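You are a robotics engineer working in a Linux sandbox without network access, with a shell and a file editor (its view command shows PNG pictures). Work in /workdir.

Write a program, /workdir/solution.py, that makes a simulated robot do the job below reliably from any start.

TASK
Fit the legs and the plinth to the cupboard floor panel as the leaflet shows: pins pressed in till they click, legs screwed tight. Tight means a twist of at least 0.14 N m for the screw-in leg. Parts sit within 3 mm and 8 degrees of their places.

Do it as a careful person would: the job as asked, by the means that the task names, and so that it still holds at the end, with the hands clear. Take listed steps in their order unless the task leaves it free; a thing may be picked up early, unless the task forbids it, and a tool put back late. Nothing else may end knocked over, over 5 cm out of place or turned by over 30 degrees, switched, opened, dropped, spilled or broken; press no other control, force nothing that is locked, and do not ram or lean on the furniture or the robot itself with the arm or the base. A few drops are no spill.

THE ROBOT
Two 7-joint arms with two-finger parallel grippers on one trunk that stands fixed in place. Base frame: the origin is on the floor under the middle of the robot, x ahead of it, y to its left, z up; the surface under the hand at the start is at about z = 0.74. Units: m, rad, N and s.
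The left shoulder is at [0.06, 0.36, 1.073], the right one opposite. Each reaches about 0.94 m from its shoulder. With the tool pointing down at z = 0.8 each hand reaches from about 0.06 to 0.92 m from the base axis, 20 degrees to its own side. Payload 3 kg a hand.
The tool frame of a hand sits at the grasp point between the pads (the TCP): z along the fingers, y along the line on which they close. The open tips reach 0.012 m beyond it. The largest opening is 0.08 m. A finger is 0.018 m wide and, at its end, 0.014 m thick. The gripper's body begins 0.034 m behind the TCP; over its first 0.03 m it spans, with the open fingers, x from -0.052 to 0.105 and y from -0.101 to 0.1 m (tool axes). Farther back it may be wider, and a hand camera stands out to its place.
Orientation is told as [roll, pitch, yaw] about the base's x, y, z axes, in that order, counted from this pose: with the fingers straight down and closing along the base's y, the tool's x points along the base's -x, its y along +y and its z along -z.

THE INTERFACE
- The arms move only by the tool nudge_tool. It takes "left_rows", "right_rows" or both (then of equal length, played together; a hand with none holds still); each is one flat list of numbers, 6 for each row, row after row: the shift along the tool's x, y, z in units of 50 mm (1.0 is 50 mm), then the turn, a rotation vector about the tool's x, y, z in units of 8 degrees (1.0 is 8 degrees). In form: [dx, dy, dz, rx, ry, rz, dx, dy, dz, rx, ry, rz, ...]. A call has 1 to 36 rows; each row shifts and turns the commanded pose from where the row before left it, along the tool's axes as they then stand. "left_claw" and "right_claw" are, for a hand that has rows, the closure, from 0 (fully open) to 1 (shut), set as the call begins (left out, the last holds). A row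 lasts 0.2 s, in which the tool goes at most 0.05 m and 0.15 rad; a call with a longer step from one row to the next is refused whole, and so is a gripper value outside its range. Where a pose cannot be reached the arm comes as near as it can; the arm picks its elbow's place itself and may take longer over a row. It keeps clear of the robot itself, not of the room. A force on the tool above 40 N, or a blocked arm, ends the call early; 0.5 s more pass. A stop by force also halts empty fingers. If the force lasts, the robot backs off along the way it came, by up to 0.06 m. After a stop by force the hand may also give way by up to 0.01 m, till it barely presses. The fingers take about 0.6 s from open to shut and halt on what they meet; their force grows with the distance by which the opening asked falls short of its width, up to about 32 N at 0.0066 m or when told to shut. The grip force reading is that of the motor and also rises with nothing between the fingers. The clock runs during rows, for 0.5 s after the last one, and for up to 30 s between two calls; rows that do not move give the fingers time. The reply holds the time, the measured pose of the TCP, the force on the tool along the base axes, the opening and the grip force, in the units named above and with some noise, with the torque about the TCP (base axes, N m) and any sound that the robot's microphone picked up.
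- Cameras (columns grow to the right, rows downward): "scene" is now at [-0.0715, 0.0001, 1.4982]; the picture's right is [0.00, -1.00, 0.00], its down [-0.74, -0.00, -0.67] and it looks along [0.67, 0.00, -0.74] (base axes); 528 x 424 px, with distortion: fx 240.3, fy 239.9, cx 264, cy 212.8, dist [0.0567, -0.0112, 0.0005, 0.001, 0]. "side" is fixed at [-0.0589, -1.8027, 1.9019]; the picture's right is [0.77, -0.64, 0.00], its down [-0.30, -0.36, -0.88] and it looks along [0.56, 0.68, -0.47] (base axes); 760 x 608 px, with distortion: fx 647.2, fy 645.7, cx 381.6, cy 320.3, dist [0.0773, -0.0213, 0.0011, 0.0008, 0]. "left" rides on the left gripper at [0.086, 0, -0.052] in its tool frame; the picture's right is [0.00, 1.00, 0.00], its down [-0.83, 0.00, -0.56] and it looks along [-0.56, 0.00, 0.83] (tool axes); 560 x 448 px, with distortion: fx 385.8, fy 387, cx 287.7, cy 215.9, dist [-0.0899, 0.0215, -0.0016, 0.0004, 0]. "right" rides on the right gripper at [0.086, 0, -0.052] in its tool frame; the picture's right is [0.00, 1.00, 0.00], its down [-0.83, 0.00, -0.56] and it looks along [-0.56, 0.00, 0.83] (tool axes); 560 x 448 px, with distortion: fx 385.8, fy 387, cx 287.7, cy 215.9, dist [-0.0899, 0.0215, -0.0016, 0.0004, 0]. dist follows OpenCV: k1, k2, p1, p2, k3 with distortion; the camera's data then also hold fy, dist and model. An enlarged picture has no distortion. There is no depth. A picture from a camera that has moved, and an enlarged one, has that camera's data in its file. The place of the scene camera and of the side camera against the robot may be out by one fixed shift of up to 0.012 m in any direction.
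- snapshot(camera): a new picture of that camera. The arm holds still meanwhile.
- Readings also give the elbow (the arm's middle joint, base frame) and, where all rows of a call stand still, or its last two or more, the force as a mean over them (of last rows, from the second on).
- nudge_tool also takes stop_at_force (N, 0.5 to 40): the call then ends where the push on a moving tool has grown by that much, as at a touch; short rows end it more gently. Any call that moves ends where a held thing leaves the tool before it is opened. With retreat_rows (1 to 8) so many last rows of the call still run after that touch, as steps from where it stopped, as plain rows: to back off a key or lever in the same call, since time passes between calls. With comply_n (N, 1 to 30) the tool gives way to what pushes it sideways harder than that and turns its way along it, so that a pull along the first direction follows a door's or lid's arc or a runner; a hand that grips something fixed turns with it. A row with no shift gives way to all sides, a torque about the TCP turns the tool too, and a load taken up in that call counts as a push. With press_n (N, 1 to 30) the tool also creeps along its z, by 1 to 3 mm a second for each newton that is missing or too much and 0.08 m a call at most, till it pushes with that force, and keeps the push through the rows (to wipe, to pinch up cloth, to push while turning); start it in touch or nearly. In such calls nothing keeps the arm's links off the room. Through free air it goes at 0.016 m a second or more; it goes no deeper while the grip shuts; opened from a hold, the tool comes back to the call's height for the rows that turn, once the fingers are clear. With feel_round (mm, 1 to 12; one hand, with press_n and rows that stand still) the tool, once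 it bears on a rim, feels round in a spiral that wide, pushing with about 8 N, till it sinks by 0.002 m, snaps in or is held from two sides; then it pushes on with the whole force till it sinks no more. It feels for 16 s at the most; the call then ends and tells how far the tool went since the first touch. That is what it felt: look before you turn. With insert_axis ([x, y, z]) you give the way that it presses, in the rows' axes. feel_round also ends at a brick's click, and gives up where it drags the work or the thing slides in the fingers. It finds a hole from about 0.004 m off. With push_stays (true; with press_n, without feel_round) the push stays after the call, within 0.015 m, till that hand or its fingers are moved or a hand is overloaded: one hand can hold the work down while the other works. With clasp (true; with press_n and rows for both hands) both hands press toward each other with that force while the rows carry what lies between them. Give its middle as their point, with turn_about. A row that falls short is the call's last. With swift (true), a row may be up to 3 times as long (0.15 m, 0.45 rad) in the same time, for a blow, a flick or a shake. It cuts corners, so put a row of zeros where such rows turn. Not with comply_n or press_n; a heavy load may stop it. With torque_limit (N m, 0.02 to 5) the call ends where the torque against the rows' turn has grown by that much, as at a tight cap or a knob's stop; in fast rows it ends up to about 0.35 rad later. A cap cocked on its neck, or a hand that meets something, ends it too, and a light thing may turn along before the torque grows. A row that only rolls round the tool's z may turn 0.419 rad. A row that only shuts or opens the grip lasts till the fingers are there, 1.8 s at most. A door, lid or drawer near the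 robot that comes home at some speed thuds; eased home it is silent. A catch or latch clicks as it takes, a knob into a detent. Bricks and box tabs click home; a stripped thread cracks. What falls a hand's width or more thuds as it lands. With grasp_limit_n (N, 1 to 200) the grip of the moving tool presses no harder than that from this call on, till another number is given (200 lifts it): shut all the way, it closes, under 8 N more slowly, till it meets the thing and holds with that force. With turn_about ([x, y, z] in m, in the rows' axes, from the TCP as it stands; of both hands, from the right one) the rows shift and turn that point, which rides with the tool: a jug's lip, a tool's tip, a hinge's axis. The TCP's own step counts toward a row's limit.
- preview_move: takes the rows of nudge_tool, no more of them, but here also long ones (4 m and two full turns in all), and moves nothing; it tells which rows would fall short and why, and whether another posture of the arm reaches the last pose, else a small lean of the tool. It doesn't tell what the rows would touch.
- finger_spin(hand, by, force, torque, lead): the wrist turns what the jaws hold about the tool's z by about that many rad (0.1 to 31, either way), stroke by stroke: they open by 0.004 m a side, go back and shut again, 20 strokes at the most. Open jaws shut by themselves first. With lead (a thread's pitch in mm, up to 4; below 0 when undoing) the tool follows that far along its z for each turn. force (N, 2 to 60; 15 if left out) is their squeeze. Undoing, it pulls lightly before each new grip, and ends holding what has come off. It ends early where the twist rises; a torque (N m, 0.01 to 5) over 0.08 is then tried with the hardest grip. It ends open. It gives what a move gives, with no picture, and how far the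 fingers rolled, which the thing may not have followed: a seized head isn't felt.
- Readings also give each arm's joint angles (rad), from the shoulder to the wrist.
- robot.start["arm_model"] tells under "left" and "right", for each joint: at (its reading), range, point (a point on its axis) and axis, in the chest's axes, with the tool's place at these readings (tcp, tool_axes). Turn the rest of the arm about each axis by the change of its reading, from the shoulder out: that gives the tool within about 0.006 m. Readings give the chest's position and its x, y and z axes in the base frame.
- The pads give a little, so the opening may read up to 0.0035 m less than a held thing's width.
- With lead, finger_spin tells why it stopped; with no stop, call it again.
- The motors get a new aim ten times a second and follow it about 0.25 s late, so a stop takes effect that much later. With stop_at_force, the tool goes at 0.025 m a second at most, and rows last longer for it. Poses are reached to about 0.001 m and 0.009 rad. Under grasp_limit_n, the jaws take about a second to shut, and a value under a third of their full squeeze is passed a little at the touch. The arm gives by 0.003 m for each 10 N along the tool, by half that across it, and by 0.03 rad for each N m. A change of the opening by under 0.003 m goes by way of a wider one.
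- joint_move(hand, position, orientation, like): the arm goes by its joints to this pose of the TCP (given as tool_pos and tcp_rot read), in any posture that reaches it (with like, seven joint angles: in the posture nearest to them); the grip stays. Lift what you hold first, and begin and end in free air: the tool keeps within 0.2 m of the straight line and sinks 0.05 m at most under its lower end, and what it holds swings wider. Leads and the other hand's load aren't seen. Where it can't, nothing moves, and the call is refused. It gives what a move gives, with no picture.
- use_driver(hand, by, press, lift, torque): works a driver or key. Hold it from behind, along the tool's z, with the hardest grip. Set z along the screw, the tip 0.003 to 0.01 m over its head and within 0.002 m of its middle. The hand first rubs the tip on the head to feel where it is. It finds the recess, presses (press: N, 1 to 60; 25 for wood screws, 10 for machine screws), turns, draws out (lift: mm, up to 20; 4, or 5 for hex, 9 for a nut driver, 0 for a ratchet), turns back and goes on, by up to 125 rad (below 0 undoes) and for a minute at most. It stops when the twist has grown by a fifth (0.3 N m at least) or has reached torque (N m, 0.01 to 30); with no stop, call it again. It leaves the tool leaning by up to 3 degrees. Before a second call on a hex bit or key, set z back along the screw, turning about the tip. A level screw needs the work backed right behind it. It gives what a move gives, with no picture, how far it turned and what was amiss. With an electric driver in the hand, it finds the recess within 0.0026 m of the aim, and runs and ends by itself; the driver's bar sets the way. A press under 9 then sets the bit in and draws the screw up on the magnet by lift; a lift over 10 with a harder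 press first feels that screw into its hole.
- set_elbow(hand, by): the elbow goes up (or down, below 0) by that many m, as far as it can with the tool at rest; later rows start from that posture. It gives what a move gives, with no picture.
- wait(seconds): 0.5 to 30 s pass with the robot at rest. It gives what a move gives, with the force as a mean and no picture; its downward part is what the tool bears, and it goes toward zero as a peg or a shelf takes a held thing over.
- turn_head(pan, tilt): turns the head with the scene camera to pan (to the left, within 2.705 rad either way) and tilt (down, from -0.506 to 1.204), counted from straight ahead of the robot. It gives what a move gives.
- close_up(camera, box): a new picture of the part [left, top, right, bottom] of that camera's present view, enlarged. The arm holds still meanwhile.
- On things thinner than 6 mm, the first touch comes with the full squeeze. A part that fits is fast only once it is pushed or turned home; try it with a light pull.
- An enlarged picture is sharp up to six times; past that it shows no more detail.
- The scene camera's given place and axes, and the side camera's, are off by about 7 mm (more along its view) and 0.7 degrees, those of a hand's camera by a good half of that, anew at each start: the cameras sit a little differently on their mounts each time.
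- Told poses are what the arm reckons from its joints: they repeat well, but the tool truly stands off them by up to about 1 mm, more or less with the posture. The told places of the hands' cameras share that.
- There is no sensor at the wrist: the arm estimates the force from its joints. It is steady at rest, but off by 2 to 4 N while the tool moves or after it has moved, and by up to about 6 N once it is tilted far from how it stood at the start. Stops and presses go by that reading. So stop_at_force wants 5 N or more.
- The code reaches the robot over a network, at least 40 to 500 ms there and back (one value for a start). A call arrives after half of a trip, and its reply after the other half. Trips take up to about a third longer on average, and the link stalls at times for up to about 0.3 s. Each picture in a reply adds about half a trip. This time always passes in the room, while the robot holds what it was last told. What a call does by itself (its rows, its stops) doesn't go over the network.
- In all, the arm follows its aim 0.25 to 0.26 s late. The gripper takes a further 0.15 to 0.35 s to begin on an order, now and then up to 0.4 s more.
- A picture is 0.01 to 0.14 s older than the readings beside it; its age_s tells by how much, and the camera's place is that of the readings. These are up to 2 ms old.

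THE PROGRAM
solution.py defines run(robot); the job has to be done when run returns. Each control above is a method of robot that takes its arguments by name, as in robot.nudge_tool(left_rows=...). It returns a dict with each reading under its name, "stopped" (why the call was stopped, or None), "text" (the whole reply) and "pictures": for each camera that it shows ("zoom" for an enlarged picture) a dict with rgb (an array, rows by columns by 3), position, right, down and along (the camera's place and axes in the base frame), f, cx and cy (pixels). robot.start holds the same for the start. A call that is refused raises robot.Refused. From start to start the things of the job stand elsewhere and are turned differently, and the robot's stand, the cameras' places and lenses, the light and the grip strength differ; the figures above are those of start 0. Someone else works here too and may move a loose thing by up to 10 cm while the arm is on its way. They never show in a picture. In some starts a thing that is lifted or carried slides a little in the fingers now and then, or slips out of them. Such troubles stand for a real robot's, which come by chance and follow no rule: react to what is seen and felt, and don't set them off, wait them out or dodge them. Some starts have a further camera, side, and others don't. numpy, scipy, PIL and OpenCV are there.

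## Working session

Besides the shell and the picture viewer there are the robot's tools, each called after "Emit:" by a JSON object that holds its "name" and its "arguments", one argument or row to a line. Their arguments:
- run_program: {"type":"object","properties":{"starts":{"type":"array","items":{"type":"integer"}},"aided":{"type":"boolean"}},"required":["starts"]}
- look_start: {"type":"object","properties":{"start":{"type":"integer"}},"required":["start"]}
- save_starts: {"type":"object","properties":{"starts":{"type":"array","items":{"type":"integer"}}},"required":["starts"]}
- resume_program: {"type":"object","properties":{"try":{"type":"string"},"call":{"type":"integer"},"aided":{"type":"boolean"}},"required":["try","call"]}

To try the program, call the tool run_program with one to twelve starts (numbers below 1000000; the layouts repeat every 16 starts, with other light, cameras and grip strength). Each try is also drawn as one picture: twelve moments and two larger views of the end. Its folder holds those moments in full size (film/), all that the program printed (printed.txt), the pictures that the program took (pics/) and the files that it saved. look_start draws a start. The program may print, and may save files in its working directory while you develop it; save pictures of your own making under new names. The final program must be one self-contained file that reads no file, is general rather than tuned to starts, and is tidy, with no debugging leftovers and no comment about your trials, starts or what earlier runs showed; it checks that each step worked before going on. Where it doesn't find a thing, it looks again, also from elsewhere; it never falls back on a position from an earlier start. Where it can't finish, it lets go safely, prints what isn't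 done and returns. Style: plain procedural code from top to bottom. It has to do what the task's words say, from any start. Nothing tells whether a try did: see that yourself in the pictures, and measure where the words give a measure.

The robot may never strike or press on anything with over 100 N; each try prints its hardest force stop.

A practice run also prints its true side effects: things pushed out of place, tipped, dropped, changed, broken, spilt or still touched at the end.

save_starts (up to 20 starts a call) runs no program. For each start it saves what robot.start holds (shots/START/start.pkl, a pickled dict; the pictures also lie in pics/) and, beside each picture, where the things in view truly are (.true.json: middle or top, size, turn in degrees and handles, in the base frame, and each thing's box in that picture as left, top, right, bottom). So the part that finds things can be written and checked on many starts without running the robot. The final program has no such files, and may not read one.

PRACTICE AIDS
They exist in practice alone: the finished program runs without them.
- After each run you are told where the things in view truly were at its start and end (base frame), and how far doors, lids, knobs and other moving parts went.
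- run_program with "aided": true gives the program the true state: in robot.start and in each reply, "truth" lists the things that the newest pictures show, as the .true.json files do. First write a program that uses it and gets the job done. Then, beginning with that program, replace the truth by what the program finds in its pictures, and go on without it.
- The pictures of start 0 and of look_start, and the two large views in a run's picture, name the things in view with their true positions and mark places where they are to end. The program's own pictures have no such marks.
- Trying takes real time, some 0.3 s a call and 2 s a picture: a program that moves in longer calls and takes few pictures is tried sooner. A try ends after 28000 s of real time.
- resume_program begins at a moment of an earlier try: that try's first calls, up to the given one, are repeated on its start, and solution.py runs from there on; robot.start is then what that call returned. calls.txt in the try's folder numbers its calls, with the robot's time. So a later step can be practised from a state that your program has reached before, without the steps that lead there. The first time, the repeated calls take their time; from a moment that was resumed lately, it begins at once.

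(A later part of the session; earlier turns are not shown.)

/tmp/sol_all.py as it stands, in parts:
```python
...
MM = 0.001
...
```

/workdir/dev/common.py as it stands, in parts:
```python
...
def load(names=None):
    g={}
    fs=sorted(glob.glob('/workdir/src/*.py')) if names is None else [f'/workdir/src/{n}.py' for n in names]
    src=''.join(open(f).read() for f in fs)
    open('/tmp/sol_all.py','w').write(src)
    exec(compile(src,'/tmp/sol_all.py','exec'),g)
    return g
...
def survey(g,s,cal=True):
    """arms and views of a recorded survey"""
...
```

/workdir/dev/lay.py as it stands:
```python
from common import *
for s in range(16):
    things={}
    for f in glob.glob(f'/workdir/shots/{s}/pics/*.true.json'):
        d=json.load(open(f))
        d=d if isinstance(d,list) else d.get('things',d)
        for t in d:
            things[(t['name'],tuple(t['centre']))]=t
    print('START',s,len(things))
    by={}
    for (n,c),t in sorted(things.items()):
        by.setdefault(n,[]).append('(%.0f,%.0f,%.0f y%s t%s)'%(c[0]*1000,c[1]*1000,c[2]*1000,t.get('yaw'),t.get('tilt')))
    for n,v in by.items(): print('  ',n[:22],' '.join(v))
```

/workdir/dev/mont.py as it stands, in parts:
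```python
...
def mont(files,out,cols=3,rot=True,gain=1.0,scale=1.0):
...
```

```bash
cd /workdir; python dev/lay.py | cut -c1-260; ls start0/pics shots/0 shots/0/pics; cat dev/mont.py
```

```text
START 0 16
   grey ring clip (718,361,747 y-75.0 t0) (778,248,747 y-137.0 t0)
   leg socket (448,205,768 y-38.0 t2) (475,336,767 y-86.0 t0) (583,334,767 y-93.0 t0) (657,234,764 y33.0 t6)
   oil bottle (620,-403,753 y-86.0 t0)
   orange locking pin (465,-330,754 y150.0 t0) (713,-109,747 y-94.0 t91) (773,-150,754 y134.0 t0) (835,63,754 y147.0 t0)
   screw-in leg (435,79,784 y5.0 t0) (439,-46,784 y-172.0 t0) (460,-275,789 y-90.0 t0) (608,-288,784 y81.0 t0)
   short oak plinth (747,30,789 y-90.0 t0)
START 1 16
   grey ring clip (730,188,747 y-142.0 t0) (855,299,747 y-93.0 t0)
   leg socket (479,112,765 y-73.0 t27) (525,286,767 y-86.0 t0) (594,148,769 y-103.0 t3) (832,209,762 y39.0 t0)
   orange locking pin (695,-345,754 y-178.0 t0) (707,-123,759 y-41.0 t23) (837,-243,754 y-87.0 t0)
   peg carton (590,-450,753 y-95.0 t0)
   repair wax (510,-450,751 y-82.0 t0)
   screw-in leg (459,-189,784 y-141.0 t0) (600,-325,789 y-90.0 t0) (681,-187,784 y47.0 t0) (812,-341,784 y79.0 t0)
   short oak plinth (797,-20,789 y-90.0 t0)
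START 2 16
   grey ring clip (766,270,747 y-73.0 t0) (767,367,747 y165.0 t0)
   leg socket (437,131,767 y-76.0 t27) (475,336,767 y-86.0 t0) (582,249,767 y-84.0 t0) (583,334,767 y-93.0 t0)
   oil bottle (620,-403,753 y-86.0 t0)
   orange locking pin (396,-377,754 y61.0 t0) (702,31,754 y-176.0 t0) (770,-276,754 y70.0 t0)
   peg carton (540,-400,753 y-95.0 t0)
   screw-in leg (442,-53,784 y83.0 t0) (460,-275,789 y-90.0 t0) (460,-188,789 y-90.0 t0) (634,-299,784 y167.0 t0)
   short oak plinth (747,30,789 y-90.0 t0)
START 3 16
   grey ring clip (761,229,747 y131.0 t0) (864,205,747 y180.0 t0)
   leg socket (525,197,767 y-95.0 t0) (525,286,767 y-86.0 t0) (632,199,767 y-84.0 t0) (633,284,767 y-93.0 t0)
   orange locking pin (470,-101,754 y24.0 t0) (516,-320,759 y-9.0 t0) (733,-196,754 y71.0 t0)
   peg carton (590,-450,753 y-95.0 t0)
   repair wax (510,-450,751 y-82.0 t0)
   screw-in leg (469,-38,784 y-107.0 t0) (480,65,784 y50.0 t0) (487,-159,784 y-171.0 t0) (746,-341,784 y99.0 t0)
   short oak plinth (797,-20,789 y-90.0 t0)
START 4 16
   grey ring clip (791,160,747 y57.0 t0) (803,280,747 y104.0 t0)
   leg socket (404,201,763 y-162.0 t27) (430,-48,764 y-142.0 t12) (531,108,769 y-47.0 t2) (664,158,764 y65.0 t6)
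   orange locking pin (402,-265,754 y-9.0 t0) (439,-435,754 y107.0 t0) (695,-244,747 y175.0 t91)
   peg carton (540,-500,753 y-95.0 t0)
   repair wax (460,-500,751 y-82.0 t0)
   screw-in leg (432,-181,784 y-56.0 t0) (460,-375,789 y-90.0 t0) (550,-288,789 y-90.0 t0) (605,-370,784 y-51.0 t0)
   short oak plinth (747,-70,789 y-90.0 t0)
START 5 16
   grey ring clip (736,256,747 y17.0 t0) (811,360,747 y-80.0 t0)
   leg socket (454,366,761 y-8.0 t27) (480,144,762 y49.0 t18) (481,40,765 y-47.0 t27) (525,247,767 y-95.0 t0)
   orange locking pin (654,-162,754 y-146.0 t0) (746,-272,754 y-120.0 t0) (771,-75,754 y132.0 t0) (835,-175,747 y-81.0 t91)
   peg carton (590,-400,753 y-95.0 t0)
   screw-in leg (477,-79,784 y-97.0 t0) (510,-275,789 y-90.0 t0) (570,-123,781 y-151.0 t40) (656,-286,784 y52.0 t0)
   short oak plinth (860,51,789 y100.0 t0)
START 6 16
   grey ring clip (698,452,747 y-76.0 t0) (784,363,747 y-158.0 t0)
   leg socket (430,258,761 y156.0 t27) (474,436,767 y-86.0 t0) (580,492,762 y-10.0 t16) (638,301,769 y36.0 t2)
   oil bottle (621,-303,753 y-86.0 t0)
   orange locking pin (611,-82,754 y-133.0 t0) (744,-52,754 y24.0 t0) (816,46,754 y48.0 t0)
   screw-in leg (417,51,784 y157.0 t0) (545,-16,776 y29.0 t76) (609,-210,784 y83.0 t0) (736,-205,784 y14.0 t0)
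   short oak plinth (747,130,789 y-90.0 t0)
   touch-up pen (695,-303,748 y-97.0 t0)
START 7 16
   grey ring clip (696,219,747 y-55.0 t0) (803,228,747 y-68.0 t0)
   leg socket (424,89,761 y88.0 t16) (578,360,761 y10.0 t15) (582,199,767 y-84.0 t0) (646,79,769 y129.0 t0)
   orange locking pin (478,-381,754 y37.0 t0) (589,-378,754 y-8.0 t0) (644,-372,754 y165.0 t0) (815,-72,754 y157.0 t0)
   peg carton (540,-450,753 y-95.0 t0)
   screw-in leg (395,-133,784 y153.0 t0) (460,-325,789 y-90.0 t0) (460,-238,789 y-90.0 t0) (550,-238,789 y-90.0 t0)
   short oak plinth (747,-20,789 y-90.0 t0)
START 8 16
   grey ring clip (638,235,747 y21.0 t0) (749,219,747 y176.0 t0)
   leg socket (376,-42,762 y-10.0 t0) (387,97,768 y64.0 t3) (533,234,767 y-93.0 t0) (622,117,761 y-77.0 t27)
   oil bottle (570,-503,753 y-86.0 t0)
   orange locking pin (376,-154,754 y-81.0 t0) (580,-230,754 y170.0 t0) (696,-438,754 y-65.0 t0) (726,-291,754 y-32.0 t0)
   screw-in leg (410,-375,789 y-90.0 t0) (410,-288,789 y-90.0 t0) (500,-375,789 y-90.0 t0) (500,-288,789 y-90.0 t0)
   short oak plinth (697,-70,789 y-90.0 t0)
START 9 16
   grey ring clip (761,359,747 y61.0 t0) (862,262,747 y16.0 t0)
   leg socket (525,347,767 y-95.0 t0) (525,436,767 y-86.0 t0) (633,434,767 y-93.0 t0) (755,445,762 y81.0 t0)
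   orange locking pin (445,-136,754 y33.0 t0) (463,81,754 y-118.0 t0) (680,-55,754 y-7.0 t0) (808,-86,754 y73.0 t0)
   repair wax (510,-300,751 y-82.0 t0)
   screw-in leg (491,-17,784 y-3.0 t0) (510,-88,789 y-90.0 t0) (551,-20,776 y48.0 t75) (755,-205,784 y106.0 t0)
   short oak plinth (797,130,789 y-90.0 t0)
START 10 16
   grey ring clip (767,270,747 y104.0 t0) (798,195,747 y93.0 t0)
   leg socket (467,-41,762 y-13.0 t0) (469,146,767 y-8.0 t27) (578,139,769 y100.0 t3) (633,284,767 y-93.0 t0)
   orange locking pin (619,-384,754 y-121.0 t0) (825,-237,754 y-159.0 t0) (896,-89,754 y97.0 t0)
   peg carton (590,-450,753 y-95.0 t0)
   repair wax (510,-450,751 y-82.0 t0)
   screw-in leg (511,-189,784 y-134.0 t0) (600,-238,789 y-90.0 t0) (674,-335,784 y-175.0 t0) (697,-189,784 y97.0 t0)
   short oak plinth (797,-20,789 y-90.0 t0)
START 11 16
   grey ring clip (700,320,747 y126.0 t0) (796,439,747 y-169.0 t0)
   leg socket (475,436,767 y-86.0 t0) (583,349,767 y-84.0 t0) (583,434,767 y-93.0 t0) (712,195,767 y169.0 t10)
   orange locking pin (418,-8,754 y-162.0 t0) (418,59,754 y-143.0 t0) (719,13,754 y86.0 t0) (744,-119,754 y75.0 t0)
   repair wax (460,-300,751 y-82.0 t0)
   screw-in leg (460,-175,789 y-90.0 t0) (460,-88,789 y-90.0 t0) (550,-175,789 y-90.0 t0) (675,-194,784 y-135.0 t0)
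   short oak plinth (777,230,789 y89.0 t0)
START 12 16
   grey ring clip (789,257,747 y87.0 t0) (929,232,747 y-118.0 t0)
   leg socket (575,247,767 y-95.0 t0) (575,336,767 y-86.0 t0) (683,334,767 y-93.0 t0) (803,331,762 y98.0 t0)
   orange locking pin (487,-123,754 y114.0 t0) (542,34,754 y24.0 t0) (593,-144,747 y-12.0 t91) (851,-231,754 y-41.0 t0)
   repair wax (560,-400,751 y-82.0 t0)
   screw-in leg (560,-275,789 y-90.0 t0) (560,-188,789 y-90.0 t0) (650,-275,789 y-90.0 t0) (650,-188,789 y-90.0 t0)
   short oak plinth (847,30,789 y-90.0 t0)
START 13 16
   grey ring clip (831,171,747 y7.0 t0) (846,31,747 y-164.0 t0)
   leg socket (400,254,761 y179.0 t27) (446,92,765 y-48.0 t27) (648,27,769 y147.0 t0) (699,204,762 y-48.0 t0)
   oil bottle (621,-503,753 y-86.0 t0)
   orange locking pin (660,-232,754 y-68.0 t0) (711,-76,747 y-80.0 t91)
   peg carton (540,-500,753 y-95.0 t0)
   repair wax (460,-500,751 y-82.0 t0)
   screw-in leg (424,-165,784 y-30.0 t0) (460,-375,789 y-90.0 t0) (537,-242,784 y45.0 t0) (692,-394,784 y157.0 t0)
   short oak plinth (747,-70,789 y-90.0 t0)
START 14 16
   grey ring clip (686,333,747 y-101.0 t0) (784,258,747 y42.0 t0)
   leg socket (430,48,762 y93.0 t17) (475,336,767 y-86.0 t0) (650,230,765 y68.0 t27) (802,350,762 y-89.0 t0)
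   oil bottle (620,-403,753 y-86.0 t0)
   orange locking pin (441,-60,754 y117.0 t0) (521,-134,754 y176.0 t0) (775,-215,754 y156.0 t0)
   peg carton (540,-400,753 y-95.0 t0)
   screw-in leg (453,-141,784 y-111.0 t0) (460,-275,789 y-90.0 t0) (550,-188,789 y-90.0 t0) (682,-310,784 y2.0 t0)
   short oak plinth (747,30,789 y-90.0 t0)
START 15 16
   grey ring clip (683,197,747 y45.0 t0) (776,267,747 y-179.0 t0)
   leg socket (464,160,768 y-51.0 t2) (475,286,767 y-86.0 t0) (582,199,767 y-84.0 t0) (668,307,762 y-20.0 t0)
   orange locking pin (419,-175,754 y-61.0 t0) (510,-179,754 y83.0 t0) (711,-112,747 y101.0 t91) (740,-301,754 y-53.0 t0)
   repair wax (460,-450,751 y-82.0 t0)
   screw-in leg (438,-52,784 y33.0 t0) (471,-377,784 y2.0 t0) (550,-325,789 y-90.0 t0) (613,-192,784 y63.0 t0)
   short oak plinth (747,-20,789 y-90.0 t0)
shots/0:
pics
start.pkl

shots/0/pics:
000_left.json
000_left.png
000_left.true.json
000_right.json
000_right.png
000_right.true.json
000_scene.json
000_scene.png
000_scene.true.json
000_side.json
000_side.png
000_side.true.json

start0/pics:
000_left.json
000_left.png
000_right.json
000_right.png
000_scene.json
000_scene.png
000_side.json
000_side.png
import cv2, numpy as np, sys, glob
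def mont(files,out,cols=3,rot=True,gain=1.0,scale=1.0):
    L=[]
    for f in files:
        i=cv2.imread(f) if isinstance(f,str) else f
        if rot: i=cv2.rotate(i,cv2.ROTATE_180)
        i=(255*(i/255.)**(1/gain)).astype(np.uint8)
        o=np.zeros((448,560,3),np.uint8); h,w=i.shape[:2]
        if h>448 or w>560:
            k=min(448/h,560/w); i=cv2.resize(i,None,fx=k,fy=k,interpolation=cv2.INTER_AREA); h,w=i.shape[:2]
        o[:h,:w]=i[:448,:560]
        if isinstance(f,str): cv2.putText(o,f.split('/')[-1][:-4],(5,18),0,0.55,(0,255,255),1)
        L.append(o)
    while len(L)%cols: L.append(np.zeros_like(L[0]))
    m=np.vstack([np.hstack(L[k:k+cols]) for k in range(0,len(L),cols)])
    if scale!=1: m=cv2.resize(m,None,fx=scale,fy=scale,interpolation=cv2.INTER_AREA)
    cv2.imwrite(out,m)
if __name__=='__main__':
    d,a,b=sys.argv[1],int(sys.argv[2]),int(sys.argv[3])
    fs=[f for f in sorted(glob.glob(d+'/pics/*.png')) if not f.split('/')[-1].startswith('000')]
    print(len(fs))
    mont(fs[a:b],sys.argv[4],gain=1.4)
```

View /workdir/start0/pics/000_scene.png

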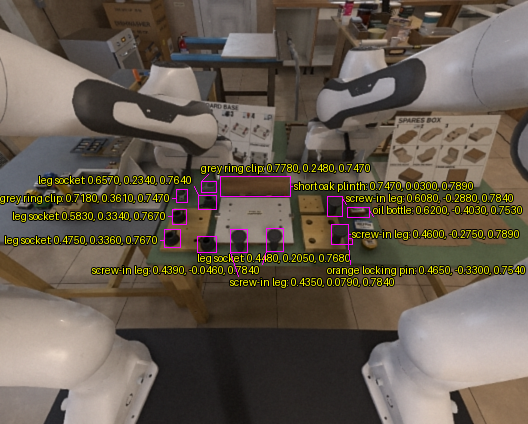

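```bash
cd /workdir; cat > dev/showsurvey.py <<'E'
from common import *
g=load();s=int(sys.argv[1])
arms,views=survey(g,s)
print([(v.arm.hand[0],v.tag) for v in views])
mont([v.rgb[...,::-1].copy() for v in views],f'/workdir/v/sv.png',cols=4,rot=False,gain=1.3,scale=0.85)
E
cd dev; python showsurvey.py 5
```

```text
[('l', 'over'), ('l', 'cal-160'), ('l', 'cal-90'), ('l', 'cal0'), ('l', 'cal90'), ('l', 'near'), ('l', 'farside'), ('l', 'nearside'), ('r', 'over'), ('r', 'cal90'), ('r', 'cal0'), ('r', 'cal-90'), ('r', 'cal-160'), ('r', 'far'), ('r', 'farside'), ('r', 'nearside')]
```

View /workdir/v/sv.png

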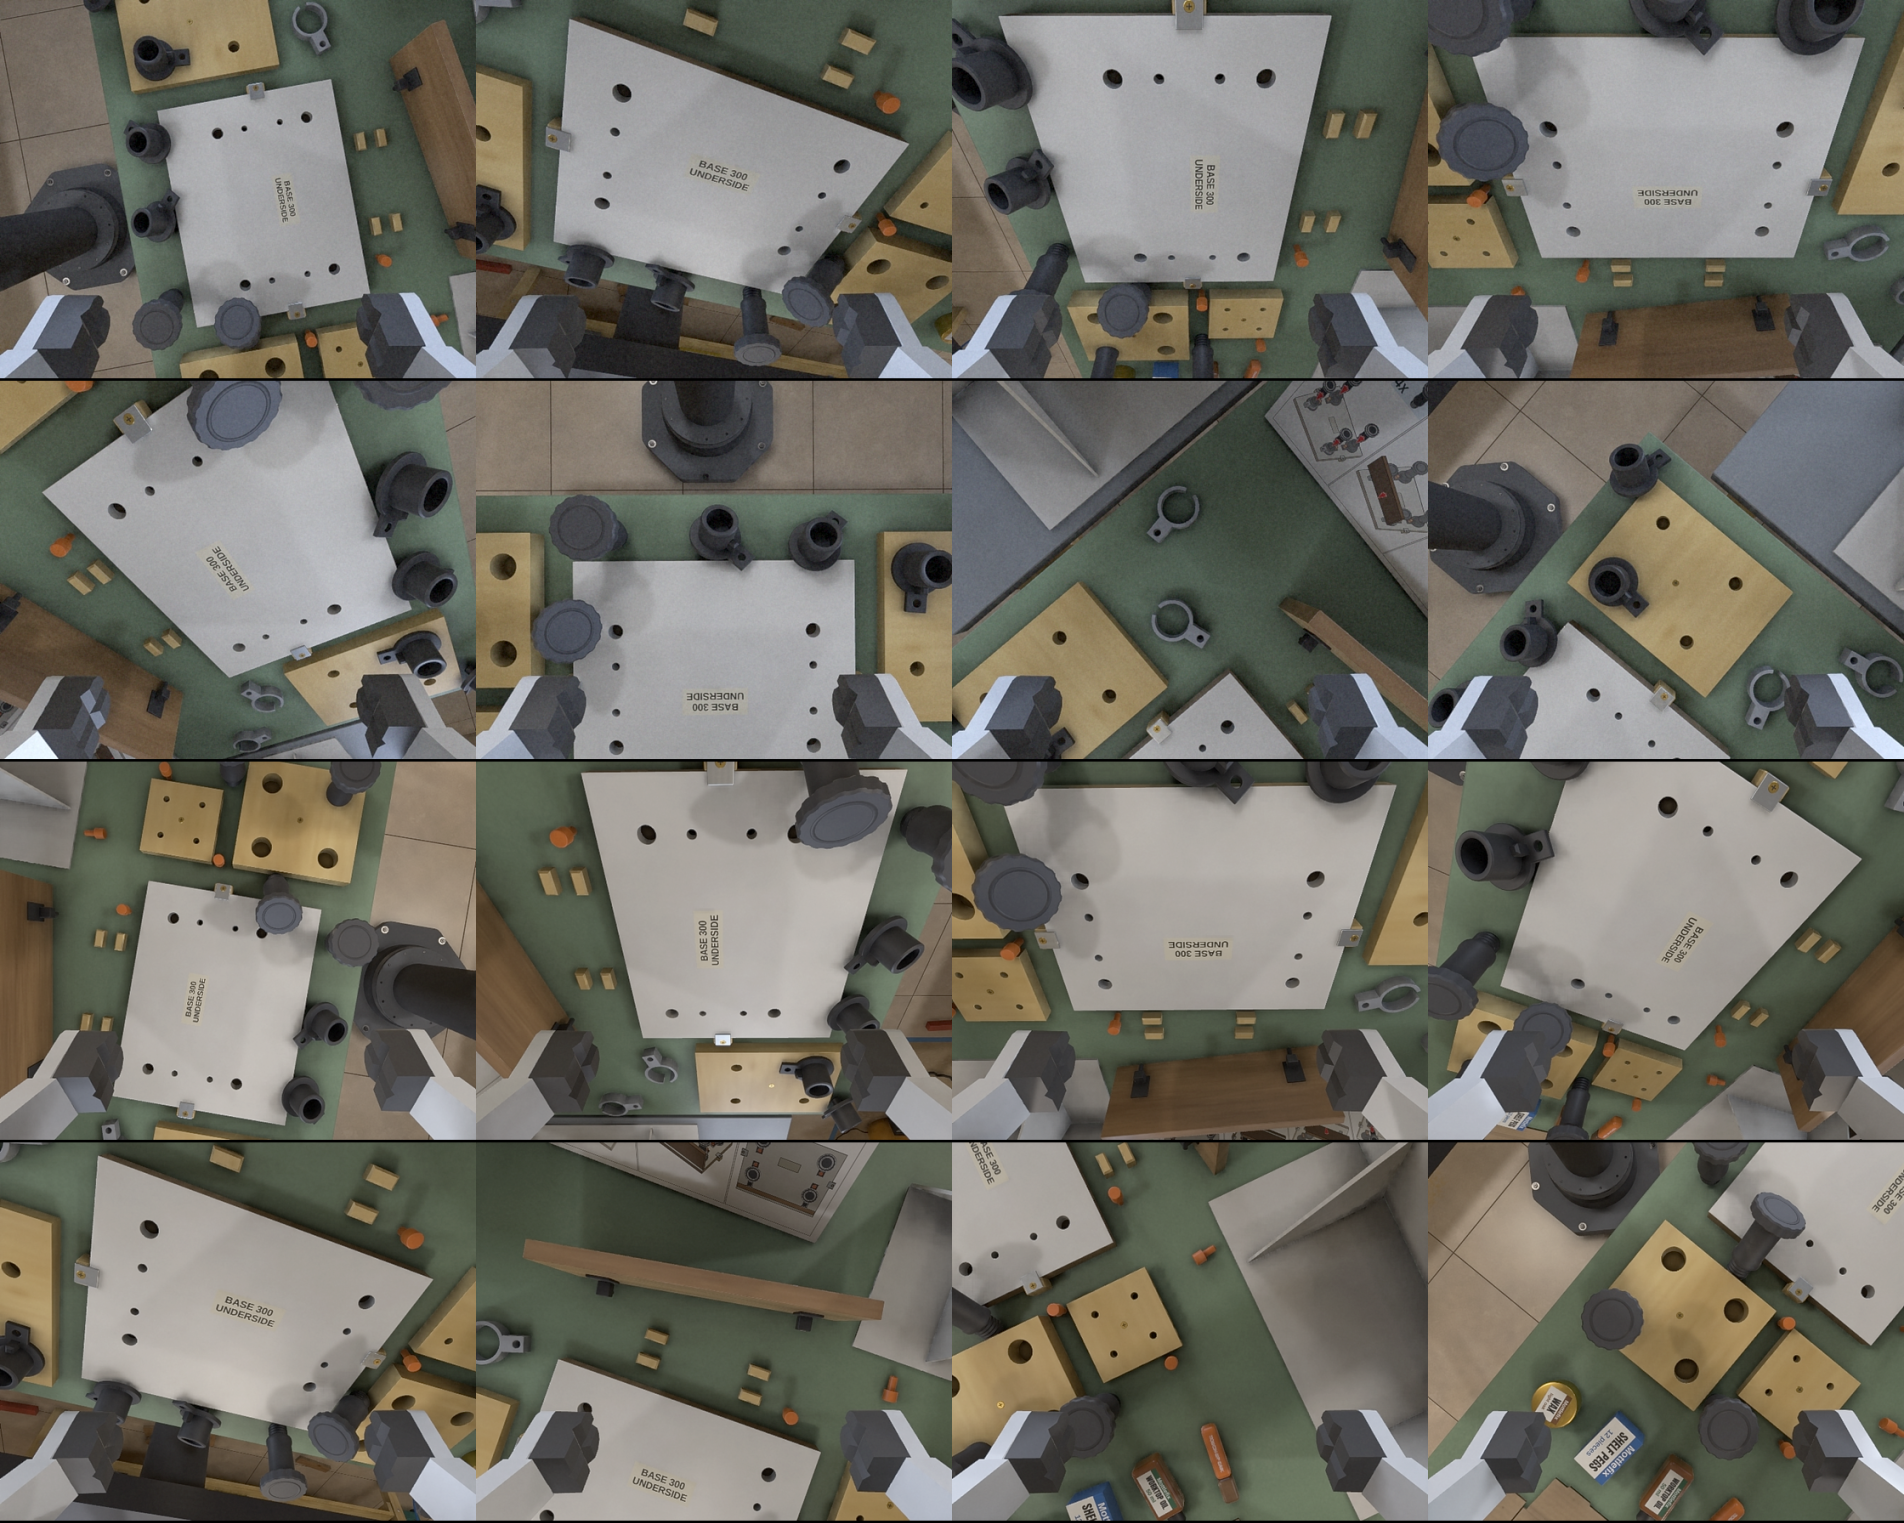

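```bash
cd /workdir/dev; cat > t_mask.py <<'E'
from common import *
g=load();MM=1e-3
ims=[]
for s in map(int,sys.argv[2:]):
    arms,views=survey(g,s)
    for h,a in arms.items():
        pts=np.stack(np.meshgrid(np.linspace(-.12,.09,15),np.linspace(-.13,.13,15),[0]),-1).reshape(-1,3)
        cs=[]
        for v in views:
            if v.arm is a:
                uv=g['project'](v,pts);ok=g['in_frame'](v,uv)
                if ok.sum(): cs.append(g['sample'](v.tones,uv[ok][None])[0])
        a.white=np.median(np.vstack(cs),axis=0)
    for v in views:
        if (v.arm.hand[0]+v.tag) not in sys.argv[1].split(','): continue
        c=v.tones/v.arm.white;val=c.mean(2);r,gr,b=(c/(val[...,None]+0.04)).transpose(2,0,1)
        green=gr-(r+b)/2;warm=r-b;red=r-gr
        neutral=(green<0.08)&(warm<0.16)
        o=np.zeros(c.shape,np.uint8)
        o[(green>=0.08)&(red<-0.05)]=(0,90,0)
        o[neutral&(val<0.85)]=(255,255,0)
        o[neutral&(val<0.55)]=(255,0,0)
        o[(red>0.27)&(warm>0.3)]=(40,80,140)
        o[red>0.6]=(0,0,255)
        ims+=[v.rgb[...,::-1].copy(),o]
mont(ims,'/workdir/v/sv.png',cols=6,rot=False,gain=1.3,scale=0.6)
E
python t_mask.py lnearside,rfarside,rfar 0 1 2 4 6 9
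```

```text
(no output)
```

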